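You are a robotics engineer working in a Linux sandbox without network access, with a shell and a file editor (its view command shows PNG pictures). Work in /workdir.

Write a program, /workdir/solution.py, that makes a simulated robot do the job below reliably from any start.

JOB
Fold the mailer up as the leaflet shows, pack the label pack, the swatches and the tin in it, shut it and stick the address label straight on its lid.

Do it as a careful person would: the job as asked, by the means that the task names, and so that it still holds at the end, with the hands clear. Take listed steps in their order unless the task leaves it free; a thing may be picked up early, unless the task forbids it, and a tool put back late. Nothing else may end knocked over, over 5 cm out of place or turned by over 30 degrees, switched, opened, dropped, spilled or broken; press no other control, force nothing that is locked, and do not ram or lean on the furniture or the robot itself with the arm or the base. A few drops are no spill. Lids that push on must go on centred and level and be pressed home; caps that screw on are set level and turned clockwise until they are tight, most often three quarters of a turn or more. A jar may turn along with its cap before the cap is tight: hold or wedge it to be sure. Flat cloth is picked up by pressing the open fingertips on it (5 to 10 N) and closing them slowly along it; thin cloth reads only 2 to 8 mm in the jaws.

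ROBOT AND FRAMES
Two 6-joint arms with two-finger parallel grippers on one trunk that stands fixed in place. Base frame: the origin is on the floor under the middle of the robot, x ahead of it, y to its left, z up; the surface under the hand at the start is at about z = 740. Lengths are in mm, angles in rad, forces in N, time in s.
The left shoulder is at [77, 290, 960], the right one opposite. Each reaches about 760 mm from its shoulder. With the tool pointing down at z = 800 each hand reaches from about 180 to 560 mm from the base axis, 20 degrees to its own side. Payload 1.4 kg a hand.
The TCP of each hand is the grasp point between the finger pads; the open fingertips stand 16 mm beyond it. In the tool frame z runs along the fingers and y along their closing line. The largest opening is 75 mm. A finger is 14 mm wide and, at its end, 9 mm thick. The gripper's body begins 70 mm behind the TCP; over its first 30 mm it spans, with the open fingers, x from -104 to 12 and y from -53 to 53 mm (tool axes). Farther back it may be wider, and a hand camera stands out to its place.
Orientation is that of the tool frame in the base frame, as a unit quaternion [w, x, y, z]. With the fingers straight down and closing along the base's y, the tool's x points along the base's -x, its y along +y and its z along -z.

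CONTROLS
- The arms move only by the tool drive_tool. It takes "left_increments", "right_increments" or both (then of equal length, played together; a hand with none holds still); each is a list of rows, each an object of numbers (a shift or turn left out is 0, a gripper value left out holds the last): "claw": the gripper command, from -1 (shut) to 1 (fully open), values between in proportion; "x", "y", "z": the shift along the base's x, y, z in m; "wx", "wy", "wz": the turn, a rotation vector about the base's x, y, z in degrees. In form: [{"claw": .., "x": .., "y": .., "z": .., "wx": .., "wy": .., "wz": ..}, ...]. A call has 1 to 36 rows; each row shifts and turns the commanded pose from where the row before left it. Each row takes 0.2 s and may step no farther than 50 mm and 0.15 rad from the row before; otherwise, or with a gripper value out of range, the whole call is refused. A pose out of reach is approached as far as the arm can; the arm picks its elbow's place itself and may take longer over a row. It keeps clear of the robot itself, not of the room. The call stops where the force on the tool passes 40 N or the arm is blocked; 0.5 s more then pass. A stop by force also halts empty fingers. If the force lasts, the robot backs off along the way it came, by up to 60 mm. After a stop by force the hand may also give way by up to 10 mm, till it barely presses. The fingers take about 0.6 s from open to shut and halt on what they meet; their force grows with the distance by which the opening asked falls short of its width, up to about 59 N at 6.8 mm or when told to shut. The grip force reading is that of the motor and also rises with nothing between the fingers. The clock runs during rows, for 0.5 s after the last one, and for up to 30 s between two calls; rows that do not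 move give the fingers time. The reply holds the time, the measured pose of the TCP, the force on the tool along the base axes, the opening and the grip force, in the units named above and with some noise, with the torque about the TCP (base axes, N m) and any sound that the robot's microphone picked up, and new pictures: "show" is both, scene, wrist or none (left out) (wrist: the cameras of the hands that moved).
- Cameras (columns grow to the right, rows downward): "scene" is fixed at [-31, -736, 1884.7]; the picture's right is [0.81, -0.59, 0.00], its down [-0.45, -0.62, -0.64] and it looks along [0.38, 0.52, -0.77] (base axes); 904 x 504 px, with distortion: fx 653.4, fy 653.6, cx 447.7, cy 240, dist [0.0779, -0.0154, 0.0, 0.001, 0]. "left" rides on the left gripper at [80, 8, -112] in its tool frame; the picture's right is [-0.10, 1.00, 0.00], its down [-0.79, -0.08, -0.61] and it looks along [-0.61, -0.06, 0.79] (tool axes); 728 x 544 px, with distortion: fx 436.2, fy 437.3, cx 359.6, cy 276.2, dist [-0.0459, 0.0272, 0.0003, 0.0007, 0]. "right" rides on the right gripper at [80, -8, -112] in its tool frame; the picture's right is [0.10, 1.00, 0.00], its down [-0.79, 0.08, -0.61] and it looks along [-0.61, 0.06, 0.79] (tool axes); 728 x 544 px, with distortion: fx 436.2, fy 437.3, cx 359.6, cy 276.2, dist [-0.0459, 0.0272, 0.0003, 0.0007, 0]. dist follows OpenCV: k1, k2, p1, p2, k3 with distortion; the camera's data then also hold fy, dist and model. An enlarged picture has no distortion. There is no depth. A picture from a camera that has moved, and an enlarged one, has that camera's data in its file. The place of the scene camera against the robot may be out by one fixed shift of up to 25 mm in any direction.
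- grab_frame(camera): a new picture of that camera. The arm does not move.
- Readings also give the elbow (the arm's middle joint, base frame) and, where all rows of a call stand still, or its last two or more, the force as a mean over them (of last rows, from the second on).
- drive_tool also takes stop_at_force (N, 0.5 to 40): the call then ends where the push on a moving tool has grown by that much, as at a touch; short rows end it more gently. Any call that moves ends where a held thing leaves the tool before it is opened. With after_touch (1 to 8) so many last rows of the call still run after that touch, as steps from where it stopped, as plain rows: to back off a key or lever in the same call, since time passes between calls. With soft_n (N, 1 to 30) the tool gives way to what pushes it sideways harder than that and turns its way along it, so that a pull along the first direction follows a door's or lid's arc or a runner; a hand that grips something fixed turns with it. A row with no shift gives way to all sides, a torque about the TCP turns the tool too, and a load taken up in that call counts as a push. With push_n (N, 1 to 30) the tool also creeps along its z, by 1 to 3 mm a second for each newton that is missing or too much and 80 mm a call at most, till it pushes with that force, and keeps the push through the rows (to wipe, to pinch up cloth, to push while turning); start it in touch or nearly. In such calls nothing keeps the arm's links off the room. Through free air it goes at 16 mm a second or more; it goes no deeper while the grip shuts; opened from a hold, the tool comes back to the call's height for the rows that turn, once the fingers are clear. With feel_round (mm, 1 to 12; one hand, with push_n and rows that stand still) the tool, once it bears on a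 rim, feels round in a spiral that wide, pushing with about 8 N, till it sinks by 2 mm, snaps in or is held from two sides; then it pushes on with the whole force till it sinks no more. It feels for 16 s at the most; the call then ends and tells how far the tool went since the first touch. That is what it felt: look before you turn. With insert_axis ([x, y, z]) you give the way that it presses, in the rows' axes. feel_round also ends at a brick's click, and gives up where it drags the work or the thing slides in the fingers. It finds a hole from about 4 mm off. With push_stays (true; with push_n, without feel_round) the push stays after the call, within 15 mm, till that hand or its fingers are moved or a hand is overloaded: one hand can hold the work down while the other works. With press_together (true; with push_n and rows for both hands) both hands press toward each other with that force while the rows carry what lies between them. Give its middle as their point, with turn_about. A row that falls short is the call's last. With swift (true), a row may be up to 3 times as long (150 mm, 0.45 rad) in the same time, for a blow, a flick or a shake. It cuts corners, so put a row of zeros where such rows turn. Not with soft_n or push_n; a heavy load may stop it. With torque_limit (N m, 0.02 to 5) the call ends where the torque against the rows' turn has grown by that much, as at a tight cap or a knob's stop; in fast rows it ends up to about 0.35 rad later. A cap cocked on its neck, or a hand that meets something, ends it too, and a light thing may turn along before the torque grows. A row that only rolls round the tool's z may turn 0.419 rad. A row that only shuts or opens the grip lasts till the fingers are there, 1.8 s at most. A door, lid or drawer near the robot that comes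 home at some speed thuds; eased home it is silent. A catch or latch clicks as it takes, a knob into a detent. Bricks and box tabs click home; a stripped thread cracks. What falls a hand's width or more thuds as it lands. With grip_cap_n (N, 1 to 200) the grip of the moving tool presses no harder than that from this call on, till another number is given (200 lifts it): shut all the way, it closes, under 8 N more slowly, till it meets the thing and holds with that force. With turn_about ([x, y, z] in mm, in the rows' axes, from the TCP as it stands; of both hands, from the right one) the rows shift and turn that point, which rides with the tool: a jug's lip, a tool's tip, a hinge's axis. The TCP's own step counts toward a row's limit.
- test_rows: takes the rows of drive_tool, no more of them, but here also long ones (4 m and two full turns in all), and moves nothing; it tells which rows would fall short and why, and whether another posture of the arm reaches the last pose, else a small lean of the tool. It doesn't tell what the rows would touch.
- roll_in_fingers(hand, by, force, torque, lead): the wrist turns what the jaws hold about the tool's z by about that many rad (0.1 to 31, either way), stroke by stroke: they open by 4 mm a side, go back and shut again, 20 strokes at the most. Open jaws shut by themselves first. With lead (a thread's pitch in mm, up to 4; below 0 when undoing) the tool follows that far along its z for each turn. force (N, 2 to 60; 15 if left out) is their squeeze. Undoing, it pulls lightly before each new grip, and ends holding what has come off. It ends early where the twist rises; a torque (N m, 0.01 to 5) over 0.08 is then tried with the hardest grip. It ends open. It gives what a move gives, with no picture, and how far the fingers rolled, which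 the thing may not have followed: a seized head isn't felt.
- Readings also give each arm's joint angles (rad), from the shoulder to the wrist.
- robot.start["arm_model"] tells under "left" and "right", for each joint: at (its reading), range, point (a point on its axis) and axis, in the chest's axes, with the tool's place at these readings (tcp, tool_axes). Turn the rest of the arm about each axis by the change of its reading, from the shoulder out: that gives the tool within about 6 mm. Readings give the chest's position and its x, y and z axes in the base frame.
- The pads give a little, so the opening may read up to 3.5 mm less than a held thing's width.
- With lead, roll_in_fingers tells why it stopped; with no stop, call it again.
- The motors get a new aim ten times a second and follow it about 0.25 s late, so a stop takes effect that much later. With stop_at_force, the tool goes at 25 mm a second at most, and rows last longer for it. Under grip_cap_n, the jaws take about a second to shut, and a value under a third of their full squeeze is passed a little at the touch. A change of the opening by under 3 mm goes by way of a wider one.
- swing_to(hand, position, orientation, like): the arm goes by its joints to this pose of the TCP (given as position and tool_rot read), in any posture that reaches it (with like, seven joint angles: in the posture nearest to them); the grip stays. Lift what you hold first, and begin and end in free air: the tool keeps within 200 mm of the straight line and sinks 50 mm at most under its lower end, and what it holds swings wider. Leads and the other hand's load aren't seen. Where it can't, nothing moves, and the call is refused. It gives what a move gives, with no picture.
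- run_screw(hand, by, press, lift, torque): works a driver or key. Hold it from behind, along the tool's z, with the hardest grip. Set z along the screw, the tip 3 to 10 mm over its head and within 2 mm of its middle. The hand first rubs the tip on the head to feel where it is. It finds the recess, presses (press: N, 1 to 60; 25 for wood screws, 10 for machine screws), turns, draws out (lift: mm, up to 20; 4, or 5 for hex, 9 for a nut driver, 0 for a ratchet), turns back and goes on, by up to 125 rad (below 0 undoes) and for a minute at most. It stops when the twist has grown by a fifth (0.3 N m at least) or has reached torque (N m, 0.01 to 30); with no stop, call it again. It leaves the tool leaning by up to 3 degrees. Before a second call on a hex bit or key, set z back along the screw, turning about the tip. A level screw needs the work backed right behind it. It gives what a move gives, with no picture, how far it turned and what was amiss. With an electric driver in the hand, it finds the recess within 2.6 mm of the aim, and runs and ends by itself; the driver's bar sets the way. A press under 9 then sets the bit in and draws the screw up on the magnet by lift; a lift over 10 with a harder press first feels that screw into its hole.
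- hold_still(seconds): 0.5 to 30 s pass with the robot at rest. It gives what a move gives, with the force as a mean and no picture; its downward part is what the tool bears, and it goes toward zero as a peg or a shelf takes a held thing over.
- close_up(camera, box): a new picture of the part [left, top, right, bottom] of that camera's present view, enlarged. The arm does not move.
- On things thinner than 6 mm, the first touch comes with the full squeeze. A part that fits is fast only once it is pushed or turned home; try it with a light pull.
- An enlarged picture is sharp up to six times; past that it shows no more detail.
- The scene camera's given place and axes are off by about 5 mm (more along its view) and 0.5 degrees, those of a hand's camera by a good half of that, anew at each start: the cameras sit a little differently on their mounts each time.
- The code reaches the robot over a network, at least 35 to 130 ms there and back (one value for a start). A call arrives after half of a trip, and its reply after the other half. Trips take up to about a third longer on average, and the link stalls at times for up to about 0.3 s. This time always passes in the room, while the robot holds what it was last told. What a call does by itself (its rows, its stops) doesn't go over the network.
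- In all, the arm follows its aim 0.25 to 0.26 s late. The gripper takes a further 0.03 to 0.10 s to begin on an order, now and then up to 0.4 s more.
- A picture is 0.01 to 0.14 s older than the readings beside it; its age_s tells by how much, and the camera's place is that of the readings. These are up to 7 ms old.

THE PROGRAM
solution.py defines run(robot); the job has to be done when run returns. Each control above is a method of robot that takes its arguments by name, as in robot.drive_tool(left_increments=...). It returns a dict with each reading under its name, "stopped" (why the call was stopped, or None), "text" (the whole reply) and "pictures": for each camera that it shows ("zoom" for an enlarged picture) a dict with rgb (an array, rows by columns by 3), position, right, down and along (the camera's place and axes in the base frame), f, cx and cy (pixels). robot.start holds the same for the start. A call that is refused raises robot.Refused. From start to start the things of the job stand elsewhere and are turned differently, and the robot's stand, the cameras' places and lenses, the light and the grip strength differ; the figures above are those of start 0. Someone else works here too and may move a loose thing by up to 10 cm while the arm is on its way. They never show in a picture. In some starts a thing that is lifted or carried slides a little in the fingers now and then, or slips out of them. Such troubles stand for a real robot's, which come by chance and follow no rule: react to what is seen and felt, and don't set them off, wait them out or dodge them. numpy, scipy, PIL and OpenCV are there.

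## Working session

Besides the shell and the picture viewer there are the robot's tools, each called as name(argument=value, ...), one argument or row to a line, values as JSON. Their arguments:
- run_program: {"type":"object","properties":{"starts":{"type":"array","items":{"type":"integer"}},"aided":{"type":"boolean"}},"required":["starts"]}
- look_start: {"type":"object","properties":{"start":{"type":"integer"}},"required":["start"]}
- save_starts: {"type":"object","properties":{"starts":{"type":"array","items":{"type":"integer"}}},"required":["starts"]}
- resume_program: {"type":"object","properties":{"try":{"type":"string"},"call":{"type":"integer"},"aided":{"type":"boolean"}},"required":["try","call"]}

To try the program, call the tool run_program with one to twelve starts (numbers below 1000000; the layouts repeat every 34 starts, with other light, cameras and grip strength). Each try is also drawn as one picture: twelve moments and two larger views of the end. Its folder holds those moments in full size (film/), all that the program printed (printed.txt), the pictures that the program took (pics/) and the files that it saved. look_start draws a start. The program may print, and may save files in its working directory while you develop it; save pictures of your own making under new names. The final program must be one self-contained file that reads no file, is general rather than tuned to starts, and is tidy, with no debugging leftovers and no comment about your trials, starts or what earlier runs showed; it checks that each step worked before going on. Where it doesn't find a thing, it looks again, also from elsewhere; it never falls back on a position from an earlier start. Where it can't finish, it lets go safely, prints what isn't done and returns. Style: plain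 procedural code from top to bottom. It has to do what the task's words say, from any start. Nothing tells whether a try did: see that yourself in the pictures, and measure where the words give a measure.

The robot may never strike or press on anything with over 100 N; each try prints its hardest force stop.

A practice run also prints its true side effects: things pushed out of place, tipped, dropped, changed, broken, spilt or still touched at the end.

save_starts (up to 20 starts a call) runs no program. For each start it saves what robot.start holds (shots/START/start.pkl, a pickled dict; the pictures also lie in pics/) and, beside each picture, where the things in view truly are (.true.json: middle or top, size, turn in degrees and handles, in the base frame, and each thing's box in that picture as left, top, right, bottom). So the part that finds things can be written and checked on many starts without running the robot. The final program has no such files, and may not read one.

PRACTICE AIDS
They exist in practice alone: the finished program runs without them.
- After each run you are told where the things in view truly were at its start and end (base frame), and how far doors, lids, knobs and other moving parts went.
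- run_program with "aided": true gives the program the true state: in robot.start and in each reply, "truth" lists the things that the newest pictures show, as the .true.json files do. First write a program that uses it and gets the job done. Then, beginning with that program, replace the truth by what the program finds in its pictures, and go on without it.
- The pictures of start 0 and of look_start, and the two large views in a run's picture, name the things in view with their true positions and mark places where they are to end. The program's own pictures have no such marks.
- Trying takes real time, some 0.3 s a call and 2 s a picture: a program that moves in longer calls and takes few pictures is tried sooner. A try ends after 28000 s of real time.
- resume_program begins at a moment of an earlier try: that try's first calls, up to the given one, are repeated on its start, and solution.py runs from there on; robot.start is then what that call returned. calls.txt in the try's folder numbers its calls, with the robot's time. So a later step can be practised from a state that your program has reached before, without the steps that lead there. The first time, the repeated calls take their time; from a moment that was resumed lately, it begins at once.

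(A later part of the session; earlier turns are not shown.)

```bash
cd /workdir; cat src/a_core.py
```

```text
import re
from contextlib import suppress
from types import SimpleNamespace

import cv2
import numpy as np
from scipy.optimize import least_squares
from scipy.spatial.transform import Rotation

# Lengths are in mm and forces in N. Angles given by hand are in degrees.
TABLE = 740.0
CARD = 3.0
HANDS = ("left", "right")
X, Y, Z = np.eye(3)


class Trouble(Exception):
    """A step that cannot be finished."""


class Stopped(Trouble):
    """A move that the robot broke off."""


# ---------------------------------------------------------------- geometry

def rotation(vector):
    return cv2.Rodrigues(np.asarray(vector, float))[0]


def rotation_vector(matrix):
    return Rotation.from_matrix(matrix).as_rotvec()


def frame(matrix=np.eye(3), point=(0, 0, 0)):
    result = np.eye(4)
    result[:3, :3] = matrix
    result[:3, 3] = point
    return result


def shift(x=0.0, y=0.0, z=0.0):
    return frame(point=(x, y, z))


def turn(axis, degrees, point=(0, 0, 0)):
    matrix = rotation(unit(axis) * np.radians(degrees))
    return frame(matrix, np.asarray(point, float) - matrix @ point)


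def flat(x, y, yaw, z=TABLE):
    return shift(x, y, z) @ turn(Z, yaw)


def yaw_of(pose):
    return np.degrees(np.arctan2(pose[1, 0], pose[0, 0]))


def wrap(degrees):
    return (degrees + 180) % 360 - 180


def unit(vector):
    return np.asarray(vector, float) / np.linalg.norm(vector)


def inverse(pose):
    return frame(pose[:3, :3].T, -pose[:3, :3].T @ pose[:3, 3])


def carry(pose, points):
    return np.asarray(points, float) @ pose[:3, :3].T + pose[:3, 3]


def difference(goal, pose):
    return np.r_[goal[:3, 3] - pose[:3, 3], rotation_vector(goal[:3, :3] @ pose[:3, :3].T)]


def between(first, second, part):
    step = difference(second, first) * part
    return frame(rotation(step[3:]) @ first[:3, :3], first[:3, 3] + step[:3])


# ---------------------------------------------------------------- arms

JOINTS = [0, 1, 3, 4, 5, 6]
TIP = 16.0
STIFFNESS = np.array([80, 80, 80, 10, 10, 10.0])
PLAY = np.array([3.5, 2.0, 1.3, 3.0, 4.2, 4.0]) / 1000
FRICTION = np.array([[5, 26, 17, 22, 15, 18], [5, 22, 16, 22, 15, 18]]) / 1000
SAG = np.array([0, 0.6, 4.0, 4.5, 6.0, 0]) / 1000
ERROR_SPREAD = np.array([0.02, 0.02, 0.025, 0.035, 0.035, 0.06] + [0.008, 0.016, 0.008] + [4.0] * 3
                        + [0.005] * 3 + [3.0] * 3 + [0.0025] * 3 + [0.005] * 3)


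def make_arm(start, name):
    model = start["arm_model"][name]
    chest = np.array([0, 0, round(start["chest position"][2])])
    axes = np.array(model["axis"])[JOINTS]
    arm = SimpleNamespace(
        name=name, side=1 if name == "left" else -1,
        zero=np.array(model["at"])[JOINTS], limits=np.array(model["range"])[JOINTS],
        points=np.array(model["point"])[JOINTS] + chest,
        axes=axes / np.linalg.norm(axes, axis=1)[:, None],
        tool=frame(Rotation.from_matrix(np.array(model["tool_axes"]).T).as_matrix(),
                   np.array(model["tcp"]) + chest),
        error=np.zeros(len(ERROR_SPREAD)), lag=np.zeros(6), opening=75.0,
        push=np.zeros(3), touch=TIP * Z, resting=0, taken_from=None)
    arm.joints = arm.zero.copy()
    arm.lens = inverse(read_pose(start, name)) @ camera_pose(start["pictures"][name])
    return arm


def read_pose(reply, name):
    w, x, y, z = reply[name + "_tool_rot"]
    return frame(Rotation.from_quat([x, y, z, w]).as_matrix(), reply[name + "_position"])


def chain(arm, joints):
    """The tool's pose by the robot's own model, with each joint's axis and a point on it."""
    matrix, offset = np.eye(3), np.zeros(3)
    axes, points = np.empty((6, 3)), np.empty((6, 3))
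    for i in range(6):
        axes[i], points[i] = matrix @ arm.axes[i], matrix @ arm.points[i] + offset
        matrix = matrix @ rotation(arm.axes[i] * (joints[i] - arm.zero[i]))
        offset = points[i] - matrix @ arm.points[i]
    return frame(matrix, offset) @ arm.tool, axes, points


def jacobian(pose, axes, points):
    return np.vstack([np.cross(axes, pose[:3, 3] - points).T, axes.T])


def weight_torques(pose, axes, points):
    middles = np.array([points[0], (points[1] + points[2]) / 2, (points[2] + points[3]) / 2,
                        points[4], points[4], (2 * points[5] + pose[:3, 3]) / 3])
    weights = np.array([0, 1.3, 1.0, 0.8, 0, 0.8]) * 9.8e-3
    levers = (np.cumsum((middles * weights[:, None])[::-1], 0)[::-1]
              - points * np.cumsum(weights[::-1])[::-1, None])
    return axes[:, 1] * levers[:, 0] - axes[:, 0] * levers[:, 1]


def true_pose(arm, joints, lag, error=None):
    """Where the tool really is: the motors' angles with offsets, play and sag, on a leaning base."""
    error = arm.error if error is None else error
    bent = joints + error[:6] - (PLAY + error[18:]) * lag + SAG * weight_torques(*chain(arm, joints))
    lean = rotation(error[6:9])
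    return frame(lean, arm.points[0] - lean @ arm.points[0] + error[9:12]) @ chain(arm, bent)[0]


def solve(arm, goal, seed, lag=None):
    """Joint angles for a pose (by the true model if lag is given) and how far they fall short."""
    scale = np.array([1, 1, 1, 200, 200, 200.0])
    joints = np.array(seed, float)
    for _ in range(40):
        links = chain(arm, joints)
        miss = difference(goal, links[0] if lag is None else true_pose(arm, joints, lag)) * scale
        if np.abs(miss).max() < 0.05:
            break
        slope = jacobian(*links) * scale[:, None]
        step = np.linalg.solve(slope.T @ slope + 9 * np.eye(6), slope.T @ miss)
        joints = np.clip(joints + step * min(1, 0.4 / (np.abs(step).max() + 1e-9)), *arm.limits.T)
    return joints, np.linalg.norm(miss)


def take_readings(job, reply):
    job.clicks += reply["text"].count("click")
    for arm in job.arms:
        if arm.name + "_position" in reply:
            arm.joints = solve(arm, read_pose(reply, arm.name),
                               np.array(reply[arm.name + "_joint angles"])[JOINTS])[0]
            arm.width = reply[arm.name + "_width"]
            arm.force = np.array(reply[arm.name + "_wrist_force"])
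            arm.pose = true_pose(arm, arm.joints, arm.lag)


def reset_command(job, arm):
    """Set the arm's commanded pose to where it stands, so that the command is known."""
    pose = chain(arm, arm.joints)[0]
    x, y, z, w = Rotation.from_matrix(pose[:3, :3]).as_quat()
    arm.command = arm.joints.copy()
    take_readings(job, job.robot.swing_to(hand=arm.name, position=pose[:3, 3].tolist(),
                                          orientation=[float(w), float(x), float(y), float(z)]))


def take_over(job, arm, reset=True):
    if reset:
        reset_command(job, arm)
    arm.aim, arm.goal, arm.push, arm.touch = arm.command.copy(), arm.pose, np.zeros(3), TIP * Z


def point(pose, opening=None, push=(0, 0, 0), speed=None):
    """A waypoint: the tool's pose, the opening, the force to press with and the speed to it."""
    return SimpleNamespace(pose=pose, opening=opening, push=np.asarray(push, float), speed=speed)


def as_point(way):
    return way if isinstance(way, SimpleNamespace) else point(way)


def plan_steps(arms, paths, speed):
    """Cut the arms' paths into rows of equal number: (pose, opening, push) for each."""
    states = [(arm.goal, arm.opening, arm.push) for arm in arms]
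    steps = [[] for _ in arms]
    for stage in range(max(len(path) for path in paths)):
        goals, count = [], 1
        for (pose, opening, push), path in zip(states, paths):
            way = as_point(path[stage]) if stage < len(path) else point(pose, push=push)
            goal = (way.pose, opening if way.opening is None else way.opening, way.push)
            gap = difference(goal[0], pose)
            length = max(np.linalg.norm(gap[:3]), 260 * np.linalg.norm(gap[3:]))
            count = max(count, int(np.ceil(length / (0.2 * (way.speed or speed)) - 0.05)))
            goals.append(goal)
        for rows, state, goal in zip(steps, states, goals):
            for part in np.arange(1, count + 1) / count:
                rows.append((between(state[0], goal[0], part), goal[1], state[2] + (goal[2] - state[2]) * part))
        states = goals
    return steps


def joint_commands(arm, steps):
    """Commands that lead each joint by its friction, and by the torque for the wanted push."""
    commands = []
    for pose, opening, push in steps:
        joints, short = solve(arm, pose, arm.aim, arm.lag)
        if short > 6:
            raise Trouble(f"the {arm.name} hand cannot reach {np.round(pose[:3, 3])}")
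        arm.lag = np.clip(arm.lag + (joints - arm.aim) / 0.003, -1, 1)
        arm.aim = solve(arm, pose, joints, arm.lag)[0]
        arm.resting = arm.resting + 1 if np.allclose(pose, arm.goal) and not push.any() else 0
        arm.goal, arm.opening, arm.push = pose, opening, push
        commands.append((np.clip(arm.aim + lead_of(arm) * (0.3 if arm.resting else 1), *arm.limits.T), opening))
    return commands


def lead_of(arm):
    return arm.lag * np.where(arm.lag > 0, FRICTION[1], FRICTION[0]) + strain(arm, arm.aim, arm.push)


def strain(arm, joints, push):
    """How far the command must lie beyond the joints for the hand to press with this force."""
    pose, axes, points = chain(arm, joints)
    return np.cross(axes, carry(pose, arm.touch) - points) @ push / 1000 / STIFFNESS


def rows_for(arms, stages):
    """Rows of drive_tool for each arm, and for each row the stage that it belongs to."""
    rows, owners = [[] for _ in arms], []
    starts = [chain(arm, arm.command)[0] for arm in arms]
    for number, stage in enumerate(stages):
        ends = [chain(arm, joints)[0] for arm, (joints, _) in zip(arms, stage)]
        gaps = [difference(end, start) for end, start in zip(ends, starts)]
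        count = int(max(max(np.linalg.norm(gap[:3]) / 49, np.linalg.norm(gap[3:]) / 0.148) for gap in gaps)) + 1
        if len(owners) + count > 36:
            break
        for own, gap, (_, opening) in zip(rows, gaps, stage):
            values = np.r_[gap[:3] / 1000, np.degrees(gap[3:])] / count
            row = dict(zip(("x", "y", "z", "wx", "wy", "wz"), values.tolist()))
            own += [dict(row, claw=float(np.clip(opening / 37.5 - 1, -1, 1)))] * count
        owners += [number] * count
        starts = ends
    return rows, owners


def send(job, arms, commands, **options):
    """Play joint commands. Card that is being folded may lose touch with the jaws, which breaks
    a call off; the move then goes on from there. A stop makes both arms drop their commands."""
    stages = list(zip(*commands))
    while stages:
        rows, owners = rows_for(arms, stages)
        reply = job.robot.drive_tool(**{arm.name + "_increments": own for arm, own in zip(arms, rows)}, **options)
        take_readings(job, reply)
        overloaded = max(np.linalg.norm(arm.force) for arm in job.arms) > 38
        if not (reply["stopped"] or overloaded or "out of reach" in reply["text"]):
            for arm, (joints, _) in zip(arms, stages[owners[-1]]):
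                arm.command = joints
            stages = stages[owners[-1] + 1:]
            continue
        idle = [arm for arm in job.arms if all(arm is not busy for busy in arms)]
        held = [(arm.command, arm.opening) for arm in idle]
        lost = re.search(r"row (\d+).*held thing left", reply["stopped"] or "")
        for arm in job.arms:
            reset_command(job, arm)
        if not lost:
            for arm in arms:
                take_over(job, arm, reset=False)
            if idle and idle[0].push.any() and np.linalg.norm(idle[0].force) < 30:
                send(job, idle, [held])
            elif idle:
                take_over(job, idle[0], reset=False)
            raise Stopped("the arm was stopped: " + (reply["stopped"] or "it could not go on"))
        stages = [(*stage, *held) for stage in stages[owners[int(lost.group(1)) - 1]:]]
        arms = [*arms, *idle]


def move(job, *pairs, speed=120, within=None, **options):
    """Move arms along their paths together: move(job, arm, path, other arm, its path)."""
    arms = pairs[0::2]
    paths = [path if isinstance(path, list) else [path] for path in pairs[1::2]]
    steps = plan_steps(arms, paths, speed)
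    send(job, arms, [joint_commands(arm, own) for arm, own in zip(arms, steps)], **options)
    for _ in range(4 if within else 0):
        off = [arm for arm in arms if not arm.push.any() and np.linalg.norm(arm.force) < 7
               and np.linalg.norm(carry(arm.goal, TIP * Z) - carry(arm.pose, TIP * Z)) > within]
        if not off:
            break
        send(job, off, [[(trim(arm), arm.opening)] for arm in off])


def trim(arm):
    """A command that takes up what the joints still lack."""
    lack = arm.aim - arm.joints
    needed = np.abs(lack) > np.array([0.0012, 0.0012, 0.0015, 0.0025, 0.003, 0.006])
    onward = np.sign(lack) * arm.lag > 0.9
    band = np.where(lack > 0, FRICTION[1], FRICTION[0])
    command = np.where(onward, arm.command + lack, arm.aim + np.sign(lack) * band * 0.8)
    arm.lag = np.where(needed, np.sign(lack), arm.lag)
    arm.aim = solve(arm, arm.goal, arm.aim, arm.lag)[0]
    return np.clip(np.where(needed, command, 0.8 * arm.command + 0.2 * arm.joints), *arm.limits.T)


def swing(job, *pairs, speed=0.55):
    """Move arms by their joints through free air: swing(job, arm, pose, other arm, its pose)."""
    arms, goals = pairs[0::2], pairs[1::2]
    ends = [solve(arm, goal, posture(arm, goal), arm.lag)[0] for arm, goal in zip(arms, goals)]
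    count = max(int(np.abs(end - arm.aim).max() / (0.2 * speed)) + 1 for arm, end in zip(arms, ends))
    paths = [[true_pose(arm, arm.aim + (end - arm.aim) * k / count, arm.lag) for k in range(1, count)] + [goal]
             for arm, end, goal in zip(arms, ends, goals)]
    move(job, *(item for pair in zip(arms, paths) for item in pair), speed=400)


def posture(arm, goal):
    """A plain elbow-up posture to begin the search for a far pose from."""
    wrist = carry(goal, [-44, 0, -167]) - arm.points[0]
    heading = np.arctan2(wrist[1], wrist[0])
    roll = wrap(np.degrees(np.arctan2(-goal[0, 1], goal[1, 1]) - heading))
    return np.array([-arm.side * heading, 0.6, 1.5, 1.0, 1.57, np.radians(np.clip(roll, -110, 110)) * arm.side])


def hand(place, heading=0.0, lean=(0, 0, 0), grip=(0, 0, TIP)):
    """The tool's pose with its point `grip` at `place`. The fingers point down, the camera looks
    toward `heading`, and then the hand leans toward the direction of `lean` by its length in degrees."""
    pose = turn(Z, heading) @ frame(np.diag([-1.0, 1, -1]))
    if np.any(lean):
        pose = turn(np.cross(Z, lean), np.linalg.norm(lean)) @ pose
    return shift(*place) @ pose @ shift(*-np.asarray(grip, float))
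```

```bash
cd /workdir; cat src/c_act.py src/g_main.py; cat tools/dry.py
```

```text
# ---------------------------------------------------------------- holding and folding

SURVEY = [(310, 440, 950, -50, -5, 0), (310, 260, 950, 50, 5, 0), (440, 290, 1040, 10, 25, 0),
          (330, 190, 1000, -40, 15, 0)]
CLOSE = [(330, 105, 860, 60, -15, 40), (370, 100, 880, 40, -30, 10), (380, 185, 860, -10, 30, -30),
         (360, 200, 880, -60, 40, 35), (410, 160, 850, -70, 45, -35), (290, 170, 890, -140, -10, 0)]
BULK = [(85, 0, -120), (-44, 0, -167)] + [(x, y, -75) for x in (-104, 10) for y in (-53, 53)]
TRUNK = [(170, 485, 850)] + [(170, 485, 1100)] * 5
REST = (340, 280, 950, -62, 30, 0)
SEARCH = [REST, (320, 340, 950, -50, 12, 0), (280, 410, 950, -20, 0, 0), (280, 340, 950, 70, 25, 0)] + SURVEY
ELSEWHERE = [(0, 0, 0, 0, 0, 0), (35, 15, 20, 15, 0, 0), (15, 50, 0, 12, 0, 0)]


def viewpoint(arm, x, y, z, heading, back, aside):
    """A pose to look from, given for the left hand and mirrored for the right one."""
    heading *= arm.side
    return hand((x, y * arm.side, z), heading, carry(turn(Z, heading), (-back, aside * arm.side, 0)))


def look_from(job, place, *arms):
    swing(job, *(item for arm in arms for item in (arm, viewpoint(arm, *place))))
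    return look(job, *arms)


def rest_pose(arm):
    return viewpoint(arm, *REST)


def loose_creases(job):
    """The angles of the creases that can still move: a locked side wall holds its ears, the front and the back."""
    def is_loose(name):
        if name in ("front", "back"):
            return not job.locked
        return name in ("lid", "tuck") or name[0] == "wing" or name[1] not in job.locked

    return {name: job.angles[name] for name in FOLDS if is_loose(name)}


def observe(job, expected=None):
    """Look at the mailer with the free hands. The creases for which an angle is expected have just been worked."""
    free = [arm for arm in job.arms if not arm.push.any()]
    for arm in free:
        arm.opening = 75
    views = look_from(job, REST, *free)
    fits = [fit_mailer(views, job.box, job.angles, expected or {})]
    if fits[0][2] < 0.6:
        views += look_from(job, SURVEY[3], *free)
        look_from(job, REST, *free)
        fits += [fit_mailer(views, box, job.angles, {**loose_creases(job), **(expected or {})})
                 for box in (job.box, fits[0][0])]
    box, angles, share = max(fits, key=lambda fit: fit[2])
    CHECK(job,box,angles,share,expected)
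    if share < 0.35:
        raise Trouble("the mailer could not be made out")
    job.box, job.angles = box, angles


def set_down(job, arm, goal):
    move(job, arm, [shift(z=15) @ goal, point(shift(z=1) @ goal, speed=35), point(shift(z=1) @ goal, 75),
                    point(shift(z=2) @ goal), shift(z=25) @ goal, goal @ shift(z=-75)])
    arm.taken_from = None


def put_back(job, arm):
    """Bring a carried thing back to where it lay."""
    if np.linalg.norm((arm.goal - arm.taken_from)[:2, 3]) > 25:
        move(job, arm, shift(z=max(0, TABLE + 125 - arm.goal[2, 3])) @ arm.goal)
        swing(job, arm, shift(z=105) @ arm.taken_from)
    set_down(job, arm, arm.taken_from)


def withdraw(job):
    """Set down or let go of whatever the hands hold, and lift them clear."""
    for arm in job.arms:
        take_over(job, arm)
    for arm in job.arms:
        for back in (35, 0):
            try:
                if arm.taken_from is not None and arm.width > 30:
                    put_back(job, arm)
                elif arm.goal[2, 3] < TABLE + 190:
                    away = arm.goal @ shift(z=-back)
                    move(job, arm, [point(arm.goal, min(75, arm.width + 18)), point(arm.goal), shift(z=10) @ away,
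                                    shift(z=80) @ away], grip_cap_n=200)
                break
            except (Trouble, job.robot.Refused):
                take_over(job, arm)
        arm.taken_from = None


def go_above(job, arm, pose, opening, height):
    """Bring a hand through free air to just over a pose. A hand that rests near there makes way."""
    other = job.arms[arm.side > 0]
    if np.allclose(other.goal, rest_pose(other)) and pose[1, 3] * other.side > 20:
        swing(job, other, viewpoint(other, *SURVEY[0]))
    arm.opening = opening
    swing(job, arm, shift(z=height) @ pose)


def press_down(job, force, *pairs, within=None):
    """Set fingertips gently on the card or the table and keep pressing: press_down(job, force, arm, pose, ...)."""
    pairs = list(zip(pairs[0::2], pairs[1::2]))
    move(job, *(item for arm, pose in pairs for item in (
        arm, [shift(z=22) @ pose, point(shift(z=8) @ pose, speed=40)])), within=within)
    move(job, *(item for arm, pose in pairs for item in (
        arm, [point(pose, speed=20), point(pose, push=-min(3, force / 2) * Z), point(pose, push=-force * Z)])))


def let_up(job, arm, height=70):
    move(job, arm, [point(arm.goal, push=arm.push / 3), point(arm.goal), shift(z=height) @ arm.goal])


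def room_of(arm, path):
    """How far the joints stay from their limits, the elbow from straight and the hand from the trunk."""
    ways = [as_point(way) for way in path]
    joints, room = posture(arm, ways[0].pose), np.inf
    for way in ways:
        joints, short = solve(arm, way.pose, joints)
        spare = np.minimum(joints - arm.limits[:, 0] - [0, 0, 0.6, 0, 0, 0], arm.limits[:, 1] - joints)
        commanded = chain(arm, joints + strain(arm, joints, way.push))[0]
        trunk = (np.abs(carry(commanded, BULK)) - TRUNK).max(1).min()
        room = min(room, trunk / 150, spare.min() if short < 1 else -0.7 - short / 100)
    return room


def within_reach(arm, make_path, leans=(0, 10, 20, 28, 36)):
    """The path for the least of these leans that leaves the joints enough room."""
    paths = [make_path(lean) for lean in leans]
    return paths[int(np.argmax([min(room_of(arm, path), 0.2) for path in paths]))]


def wrist_heading(arm, place):
    """The heading of the hand at a place when its wrist is not rolled."""
    away = np.asarray(place)[:2] - arm.points[0][:2]
    return np.degrees(np.arctan2(away[1], away[0]))


def reaching(arm, place, going=np.zeros(3)):
    """A hand that points down at a place, leaning toward its shoulder as far as its reach asks.
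    If it is to slide that way, it also leans so that the fingertips trail the wrist."""
    away = np.r_[np.asarray(place)[:2] - arm.points[0][:2], 0]
    inward, sideways = -unit(away), np.cross(Z, unit(away))
    lean = max(np.interp(np.linalg.norm(away), [440, 520, 590, 660], [0.01, 15, 30, 44]), 18 * going @ inward)
    return hand(place, wrist_heading(arm, place), inward * lean + sideways * 8 * (going @ sideways))


def on_table(pose, opening=0.0, height=0.0):
    """The pose raised or lowered till the lowest corner of the fingertips is at this height."""
    corners = carry(pose, [(x, y * (opening / 2 + 6.5), TIP) for x in (-7, 7) for y in (-1, 1)])
    return shift(z=TABLE + height - corners[:, 2].min()) @ pose


def slide_blank(job, move_by, turn_by, force=10, speed=75, radius=118):
    """One stroke of two fingertips that press on the flat blank. The card follows only in part."""
    middle = carry(job.box, MIDDLE)
    count = int(max(abs(turn_by) / 12, np.linalg.norm(move_by) / 40)) + 1
    starts, paths = [], []
    for arm in job.arms:
        places = np.array([middle + np.r_[move_by, 0] * part
                           + carry(turn(Z, turn_by * (part - 0.5)), arm.side * radius * Y)
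                           for part in np.arange(count + 1) / count])
        ways = [unit(step) for step in np.gradient(places, axis=0)]
        poses = [on_table(reaching(arm, place, way), 0, CARD + 1) for place, way in zip(places, ways)]
        starts += [arm, poses[0]]
        pushes = [force * (0.5 * way - Z) for way in ways]
        paths += [arm, [point(poses[0], push=(pushes[0] - force * Z) / 2), point(poses[0], push=pushes[0])]
                  + [point(pose, push=push) for pose, push in zip(poses[1:], pushes[1:])]
                  + [point(poses[-1], push=-force * Z), point(poses[-1], push=-force / 3 * Z), point(poses[-1]),
                     shift(z=50) @ poses[-1]]]
        arm.opening = 0
    swing(job, *(shift(z=50) @ item if k % 2 else item for k, item in enumerate(starts)))
    try:
        press_down(job, force, *starts)
        move(job, *paths, speed=speed)
    except Stopped:
        LOG('slide stopped')
        move(job, *(item for arm in job.arms for item in (arm, shift(z=50) @ arm.goal)))


def bring_blank(job, goal):
    for _ in range(10):
        turn_by = wrap(yaw_of(goal) - yaw_of(job.box))
        move_by = (carry(goal, MIDDLE) - carry(job.box, MIDDLE))[:2]
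        if abs(turn_by) < 4 and np.linalg.norm(move_by) < 12:
            return
        stroke = np.clip(turn_by / 0.68, -72, 72)
        slide_blank(job, move_by * 1.1, stroke)
        job.box = shift(*move_by) @ job.box @ turn(Z, 0.66 * stroke, MIDDLE)
        observe(job)


# ---------------------------------------------------------------- the job

ANYWHERE = dict(far=np.inf, askew=np.inf)


def is_shut(job, least=160):
    """Whether the lid is down with its tuck flap in. Till it is rubbed home it may spring up a little."""
    return job.angles["back"] + job.angles["lid"] > least and job.angles["tuck"] > 65


def settle(job, far, askew):
    """Bring the mailer to its working place, if it is farther off than this."""
    for _ in range(3):
        if (np.linalg.norm(job.box[:2, 3] - job.place[:2, 3]) < far
                and abs(wrap(yaw_of(job.box) - yaw_of(job.place))) < askew):
            return
        if is_shut(job, 150):
            shift_shut_box(job, job.place)
            observe(job, tucked_in(job.angles["lid"]))
        elif job.angles["front"] > 70 and job.angles["lid"] < 25:
            carry_box(job, job.place)
            observe(job)
        elif job.angles["front"] < 30:
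            bring_blank(job, job.place)


def attempt(job, step, *details, far=20, askew=5):
    """Try a step, then look at the mailer. A step gives the angles that it should have left creases at."""
    try:
        if not any(arm.push.any() for arm in job.arms):
            settle(job, far, askew)
        observe(job, step(job, *details))
    except (Trouble, job.robot.Refused) as trouble:
        print(f"Trouble: {trouble}.")
        LOG('TROUBLE',step.__name__,details,str(trouble)[:110])
        withdraw(job)
        observe(job, loose_creases(job))


def work(job, task, is_done, step, *details, tries=3, prepare=lambda: None, **limits):
    """Repeat a step till it is done."""
    for _ in range(tries):
        if not is_done():
            prepare()
            attempt(job, step, *details, **limits)
    if not is_done():
        raise Trouble(f"could not {task}")


def fold(job, crease, least, step, *details, **options):
    """Repeat a step till a crease stands at this angle or beyond."""
    name = crease if isinstance(crease, str) else f"{HANDS[crease[1] > 0]} {crease[0]}"
    work(job, f"fold the {name} flap", lambda: job.angles[crease] > least, step, *details, **options)


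def lift_side(job, side, least):
    work(job, f"raise the {HANDS[side > 0]} side flap",
         lambda: job.angles["top", side] + job.angles["inner", side] > least, pinch_side, side, tries=8)


def survey(job):
    """Find the blank, the things and the free room, and learn the arms' errors on the way."""
    for arm in job.arms:
        take_over(job, arm)
    missing = "the blank"
    for change in ELSEWHERE:
        views = [view for place in SURVEY + CLOSE + [REST] for view in look_from(job, np.add(place, change), *job.arms)]
        if learn_arms(job, views):
            found = {name: find_thing(job, views, name) for name in PACKED}
            found["address label"] = find_label(job, views)
            job.things.update({name: pose for name, pose in found.items() if pose is not None})
            missing = " and ".join(f"the {name}" for name in THINGS if name not in job.things)
            if not missing:
                break
    else:
        raise Trouble(f"{missing} could not be found")
    plan_places(job, views)


def fold_mailer(job):
    """Raise the front wall, turn it toward the robot, fold the ears in and lock the side walls over them."""
    job.place = job.first
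    observe(job)
    for name in PACKED:
        work(job, f"move the {name} out of the way", lambda: is_parked(job, name), park, name, tries=7, **ANYWHERE)
    fold(job, "front", 70, lay_front, tries=4, far=40, askew=9,
         prepare=lambda: fold(job, "front", 17.5, pinch_front, tries=8))
    if job.angles["front"] < 84:
        attempt(job, lay_front)
    job.place = job.second
    for side in (1, -1):
        lift_side(job, side, 17)
    for side in (1, -1):
        fold(job, ("back ear", side), 78, lay_back_ear, side, tries=4,
             prepare=lambda: fold(job, ("back ear", side), 19, pinch_back_ear, side, tries=8))
    for side in (1, -1):
        fold(job, ("front ear", side), 75, fold_front_ear, side, far=14)
    for side in (1, -1):
        work(job, "lock a side wall", lambda: side in job.locked, fold_side, side, far=12, askew=4,
             prepare=lambda: lift_side(job, side, 13))


def pack_things(job):
    job.place = job.third
    for name in PACKED:
        work(job, f"pack the {name}", lambda: name in job.packed, pack, name, tries=6, far=15, askew=4)


def shut_lid(job):
    exact = dict(far=12, askew=3)
    fold(job, "tuck", 74, fold_tuck, tries=5, **exact)
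    work(job, "crease the wings", lambda: min(job.angles["wing", -1], job.angles["wing", 1]) > 20,
         crease_wings, **exact)
    work(job, "shut the lid", lambda: is_shut(job), push_lid, tries=4,
         prepare=lambda: fold(job, "lid", 33, lower_wings, **exact))
    for _ in range(2):
        if not job.went_home:
            attempt(job, push_lid)


def label_lid(job):
    job.place = flat(430, -10, -74)
    work(job, "lay the address label on the lid", lambda: job.labelled, stick_label, tries=5)
    for _ in range(4):
        work(job, "shut the lid again", lambda: is_shut(job), push_lid, **ANYWHERE)
        attempt(job, rub_label, **ANYWHERE)
        if job.went_home and is_shut(job, 177):
            break
    off, askew = label_error(job) or (np.inf, np.inf)
    observe(job, tucked_in(job.angles["lid"]))
    if off > 15 or askew > 6:
        raise Trouble("the address label does not lie straight in its place")
    if not (job.went_home and is_shut(job, 175)):
        raise Trouble("the lid is not all the way down")


def run(robot):
    job = SimpleNamespace(robot=robot, arms=[make_arm(robot.start, name) for name in HANDS],
                          angles=dict.fromkeys(FOLDS, 0.0), things={}, clicks=0, locked=[], packed=[], roll=None,
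                          went_home=False, labelled=False, clearance=np.zeros((1, 1)))
    take_readings(job, robot.start)
    steps = {"find the things": survey, "fold the mailer": fold_mailer, "pack it": pack_things,
             "shut it": shut_lid, "stick the address label on": label_lid}
    for task, step in list(steps.items()):
        try:
            step(job)
        except (Trouble, ValueError, robot.Refused) as trouble:
            print(f"Giving up: {trouble}. Not done: {', '.join(steps)}.")
            withdraw(job)
            return
        del steps[task]
    print("The mailer is folded, packed, shut and labelled.")
"""Kinematic dry run of solution.py: reach, joint limits, table and hand-hand clearance."""
import sys,pickle,json,os,copy,numpy as np
from scipy.spatial import cKDTree
s=int(sys.argv[1]) if len(sys.argv)>1 else 7
G={'__name__':'sol'};exec(compile(open('/workdir/solution.py').read(),'solution.py','exec'),G);globals().update({k:v for k,v in G.items() if not k.startswith('__')})
st=pickle.load(open(f'/workdir/shots/{s}/start.pkl','rb'))
st['truth']=json.load(open(f'/workdir/shots/{s}/pics/000_scene.true.json'))['things']
def cloud(a,q,w):
    T,ax,pt=chain(a,q);P=[]
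    for b in gripper_blocks(w):
        for i in range(len(b)):
            for j in range(i): P.append(np.linspace(b[i],b[j],7))
    P=[np.c_[carry(T,np.vstack(P)),np.zeros(sum(map(len,P)))]]
    def cap(p,q,r): P.append(np.c_[np.linspace(p,q,10),np.full(10,r)])
    cap(carry(T,[-44,0,-110]),carry(T,[-44,0,-175]),30);cap(carry(T,[0,0,-120]),carry(T,[80,0,-120]),8);cap(carry(T,[82,0,-120]),carry(T,[83,0,-120]),20)
    wc=carry(T,[-44,0,-167]);o=unit(np.cross(ax[3],unit(pt[3]-wc)));o*=np.sign(o@(pt[4]-wc))
    cap(wc,wc+o*62,35);cap(wc,pt[3],38);cap(pt[3],pt[2]+Z*40,40);cap(pt[2],pt[1],42)
    return np.vstack(P)
FEED=None; FOOT=[]
if 'JOB' in os.environ: FEED=inverse(pickle.load(open(os.environ['JOB'],'rb'))['things']['address label']@shift(0,30,-75))
class Mock:
    class Refused(Exception): pass
    def __init__(m):
        m.start=st;m.a={h:make_arm(st,h) for h in HANDS};m.q={h:m.a[h].zero.copy() for h in HANDS};m.c={h:m.a[h].zero.copy() for h in HANDS};m.T={h:m.a[h].tool.copy() for h in HANDS};m.w={h:75. for h in HANDS};m.t=0;m.n=0;m.hist=[]
    def rep(m,**k):
        r={'stopped':None,'text':'','time':m.t,'pictures':{}}
        for h in HANDS:
            T=chain(m.a[h],m.q[h])[0];x,y,z,w=Rotation.from_matrix(T[:3,:3]).as_quat()
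            r.update({h+'_position':list(T[:3,3]),h+'_tool_rot':[w,x,y,z],h+'_joint angles':list(np.insert(m.q[h],2,0)),h+'_width':max(m.w[h],2),h+'_wrist_force':[0,0,0],h+'_grasp_force':0,h+'_moment':[0,0,0]})
        r.update(k);return r
    def sync(m):
        job=G.get('DRYJOB')
        if job:
            for a in job.arms: m.q[a.name]=a.joints.copy();m.c[a.name]=a.command.copy();m.T[a.name]=chain(a,a.command)[0];m.w[a.name]=a.opening
            G['DRYJOB']=None
    def swing_to(m,hand,position,orientation): m.sync();m.T[hand]=chain(m.a[hand],m.q[hand])[0];return m.rep()
    def drive_tool(m,**k):
        import traceback;fn='/'.join(f.name for f in traceback.extract_stack() if f.name not in('<module>','run','move','send','g','drive_tool','swing','work','attempt','fold'));m.sync();n=len(k.get('left_increments') or k.get('right_increments'));dm=999;zm=999;lim=''
        for i in range(n):
            for h in HANDS:
                if h+'_increments' in k:
                    r=k[h+'_increments'][i];T=m.T[h];m.T[h]=T=frame(rotation(np.radians([r['wx'],r['wy'],r['wz']]))@T[:3,:3],T[:3,3]+1000*np.array([r['x'],r['y'],r['z']]));m.w[h]=(r['claw']+1)*37.5
                    m.c[h],e=solve(m.a[h],T,m.c[h]);m.q[h]=np.clip(m.q[h],m.c[h]-FRICTION[1],m.c[h]+FRICTION[0])
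                    mg=np.minimum(m.c[h]-m.a[h].limits[:,0],m.a[h].limits[:,1]-m.c[h]);mg[2]=min(m.c[h][2]-0.35,3.05-m.c[h][2])
                    if mg.min()<0.08: lim=f' LIMIT {h} j{mg.argmin()+1} {mg.min():.2f}'
            m.t+=.2
            if i%2==0 or i==n-1:
                A,B=[cloud(m.a[h],m.q[h],m.w[h]) for h in HANDS]
                A2,B2=A[::3],B[::3];D=(np.linalg.norm(A2[:,None,:3]-B2[None,:,:3],axis=2)-A2[:,None,3]-B2[None,:,3]);d=D.min()
                if d<dm: dm=d;ij=np.unravel_index(D.argmin(),D.shape);wh=' '.join(str(np.round(carry(inverse(chain(m.a[h],m.q[h])[0]),C[k,:3])).astype(int)) for h,C,k in zip(HANDS,(A2,B2),ij))
                for h,C in zip(HANDS,(A,B)):
                    body=np.linalg.norm(C[:,:3]-chain(m.a[h],m.q[h])[0][:3,3],axis=1)>50
                    zm=min(zm,(C[body,2]-C[body,3]).min()-740)
                    pl=((C[:,0]-C[:,3]<140)&(C[:,2]-C[:,3]<905)&(C[:,2]+C[:,3]>850))[:-10]
                    if pl.any(): lim+=' PLATE'
                    tr=(np.abs(carry(chain(m.a[h],m.c[h])[0],BULK))-TRUNK).max(1).min()
                    if tr<16: lim=f' TRUNK {h} {tr:.0f}'
                    if 'FOOT' in os.environ and G.get('JOBREF'): jb=G['JOBREF']; low=C[C[:,2]-C[:,3]<830]; FOOT.append((fn,h,jb.box.copy(),low))
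                    if FEED is not None and 'peel' not in fn:
                        Q=np.abs(carry(FEED,C[:,:3]))-(60,59,75); g=(np.linalg.norm(np.maximum(Q,0),axis=1)-C[:,3]).min()
                        if g<12: lim=f' FEEDER {h} {g:.0f}'
        m.t+=.6
        if dm<24 or (zm<8 and 'pinch_up' not in fn) or lim: G['LOG'](f'!! {fn} hands {dm:.0f} {wh if dm<24 else str()} table {zm:.0f}{lim[:30]}')
        return m.rep()
    def hold_still(m,**k): return m.rep()
    def grab_frame(m,camera): return {'text':'','pictures':{camera:dict(st['pictures'][camera],rgb=st['pictures'][camera]['rgb']*0)}}
    def close_up(m,camera,box): return {'text':'','pictures':{'zoom':dict(st['pictures'][camera],rgb=st['pictures'][camera]['rgb']*0)}}
os.makedirs(f'/tmp/dry{s}',exist_ok=True);os.chdir(f'/tmp/dry{s}');os.system(f'rm -f /tmp/dry{s}/*')
G['DRY']=True;G['STIFFNESS']=STIFFNESS*float(os.environ.get('HARD',1e6))
m=Mock()
_sv=G['fold_mailer']
def _fm(job): G['JOBREF']=job; _sv(job)
G['fold_mailer']=_fm
try: G['run'](m)
finally:
    if FOOT: pickle.dump(FOOT,open(os.environ['FOOT'],'wb'))
    os.system("grep '!!' log.txt | cut -c1-150 | tail -30; tail -1 log.txt | cut -c1-60");print('time',round(m.t))
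```

```bash
cd /workdir; cat src/e_lid.py | sed -n 1,70p; sed -n 145,175p src/e_lid.py; ls runs/105_start215 runs/105_start215/pics | tail -30; grep -n "def placed" -A8 src/*.py
```

```text
# ---------------------------------------------------------------- shutting the lid

def both(job, make_path):
    """Each hand with the path for its side of the mailer."""
    return [item for side in (-1, 1) for item in (arm_at(job, side), make_path(side))]


def crease_wings(job):
    """Both hands take a wing each and bend it forward, so that the two turns cancel."""
    def grip(side, angle):
        upright = panel_pose("lid", {"back": 90})
        pose = inverse(upright) @ hand(carry(upright, (side * 121, 190, CARD / 2)), 90 + side * 90, side * 56 * X)
        return job.box @ panel_pose(("wing", side), {**job.angles, ("wing", side): angle}) @ pose

    start = {side: job.angles["wing", side] for side in (-1, 1)}
    for arm in job.arms:
        arm.opening = 36
    swing(job, *both(job, lambda side: grip(side, start[side]) @ shift(z=-42)))
    move(job, *both(job, lambda side: point(grip(side, start[side]), speed=70)), within=2.5, grip_cap_n=200)
    move(job, *both(job, lambda side: point(grip(side, start[side]), 0)))
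    MARK(job,'gripped',*job.arms)
    move(job, *both(job, lambda side: [grip(side, angle) for angle in np.linspace(start[side], 73, 5)[1:]]))
    MARK(job,'bent',*job.arms)
    move(job, *both(job, lambda side: [grip(side, 58), grip(side, 40), point(grip(side, 40), 36),
                                       point(grip(side, 40)), grip(side, 40) @ shift(z=-50)]))
    return {("wing", -1): 35, ("wing", 1): 35, "lid": 0}


def wing_way(job, side, wing, lid, clamp=0.0, back_off=0.0):
    upright = panel_pose("lid", {"back": 90})
    panel = panel_pose(("wing", side), {"back": 90, ("wing", side): wing})
    tilt = np.interp(lid, [84, 140, 180], [-12, -23, -55]) + np.interp(wing, [40, 85], [12, 0])
    pose = turn(Z, -side * 4) @ turn(X, tilt) @ hand((0, 0, 0), 90 + side * 90, side * 50 * X)
    corners = carry(pose, [(x, y, TIP) for x in (-7, 7) for y in (-17, 17)])
    corner = corners[np.argmin(corners @ (side * X + Y))]
    place = carry(panel, (side * 127, 207, -back_off))
    lowered = panel_pose("lid", {"back": job.angles["back"], "lid": lid - job.angles["back"]}) @ inverse(upright)
    tipped = lid - job.angles["back"] - job.angles["lid"]
    push = (panel[:3, 2] * min(2.5, (wing - min(job.angles["wing", side], 50)) / 14) - side * clamp * X
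            - Z * clamp * 0.55 * np.sin(np.radians(lid)) - Y * spring(175, tipped) / 150)
    return placed(job, lowered @ shift(*place - corner) @ pose, 27, lowered[:3, :3] @ push * (not back_off))


def lower_wings(job):
    """One fingertip of each hand folds a wing in till the other bears on its crease. The hands
    then draw the lid down between them till the wings are inside the side walls, come back to
    where friction alone can hold it, and ease off slowly."""
    def way(*values):
        return wing_way(job, *values)

    start, lid = {side: job.angles["wing", side] for side in (-1, 1)}, job.angles["back"] + job.angles["lid"]
    rest = 127 if start[-1] + start[1] < 90 else 123
    for arm in job.arms:
        arm.opening = 27
    swing(job, *both(job, lambda side: shift(*job.box[:3, 0] * side * 40) @ way(side, start[side], lid, 0, 12).pose))
    move(job, *both(job, lambda side: way(side, start[side], lid, 0, 12)), within=2.5)
    move(job, *both(job, lambda side: [way(side, wing, lid) for wing in np.linspace(start[side], 93, 5)[1:]]), speed=60)
    MARK(job,'in',*job.arms)
    move(job, *both(job, lambda side: [way(side, 94, lid, 3), way(side, 94, lid, 7)]), speed=60)
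    MARK(job,'clamp',*job.arms)
    for angle in np.linspace(lid, 146, 5)[1:]:
        move(job, *both(job, lambda side: way(side, 94, angle, 7)), speed=60)
        MARK(job,round(angle),*job.arms)
    move(job, *both(job, lambda side: [way(side, 94, rest, 7), way(side, 94, rest, 3)]), speed=50)
    move(job, *both(job, lambda side: way(side, 91, rest, 0, 5)), speed=8)
    move(job, *both(job, lambda side: [way(side, 90, rest, 0, 12), way(side, 90, rest, 0, 12).pose @ shift(z=-40)]))
    return {("wing", -1): 87, ("wing", 1): 87, "lid": 42}


def fold_tuck(job):
        move(job, right, [way(30, opening, 1), way(38, 46, 0.5), way(rise, 56, 0)], speed=40)
    else:
        raise Trouble("the tuck flap does not go in")
    move(job, right, [way(19, 42, 3), way(17, 54, 3), way(8, 54, 3.5), way(0, 54, 4)], speed=50)
    MARK(job,0,right)
    move(job, right, [way(-2, 54, 8), way(-2, 54, 12), way(-2, 54, 12)], speed=60)
    MARK(job,'pressed',right)
    job.went_home = right.pose[2, 3] - right.goal[2, 3] < 2
    move(job, right, [way(0, 54, 3), way(5, 54, 1.5), way(12, 54, 1)], speed=20)
    move(job, right, [way(25, 54, 0), way(40, 54, 0), way(40, 54, 0, 40)], speed=30)
    return tucked_in(97)


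def shift_shut_box(job, goal):
    """Take the shut mailer between the two hands and slide it to another place."""
    def way(side, box, gap=0.0, force=0.0, height=30.0):
        pose = hand((side * (104 + gap), 0, height), 90, (side * 18, -8, 0))
        return point(box @ pose, 0, -side * force * box[:3, 0])

    for arm in job.arms:
        arm.opening = 0
    swing(job, *both(job, lambda side: way(side, job.box, 14, 0, 100).pose))
    move(job, *both(job, lambda side: way(side, job.box, 14)), within=3)
    move(job, *both(job, lambda side: [way(side, job.box), way(side, job.box, 0, 3.5)]), speed=50)
    places = [between(job.box, goal, 0.5), goal]
    move(job, *both(job, lambda side: [way(side, place, 0, 3.5) for place in places]), speed=70)
    move(job, *both(job, lambda side: [way(side, goal), way(side, goal, 14), way(side, goal, 14, 0, 100)]))
    job.box = goal
515_left.json
515_left.png
518_left.json
518_left.png
521_left.json
521_left.png
524_left.json
524_left.png
548_left.json
548_left.png
549_right.json
549_right.png
552_right.json
552_right.png
571_left.json
571_left.png
572_right.json
572_right.png
600_left.json
600_left.png
601_right.json
601_right.png
605_left.json
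605_left.png
606_right.json
606_right.png
609_left.json
609_left.png
610_right.json
610_right.png
src/d_fold.py:20:def placed(job, pose, opening=None, push=(0, 0, 0), speed=None):
src/d_fold.py-21-    """A waypoint given in the mailer's frame."""
src/d_fold.py-22-    return point(job.box @ pose, opening, job.box[:3, :3] @ np.asarray(push, float), speed)
src/d_fold.py-23-
src/d_fold.py-24-
src/d_fold.py-25-def spring(length, angle, rest=0.0):
src/d_fold.py-26-    """The torque with which a crease of this length resists being folded on from its rest."""
src/d_fold.py-27-    return CREASE * length * min(angle - rest, 7 + 0.44 * (angle - min(rest, 0)))
src/d_fold.py-28-
```

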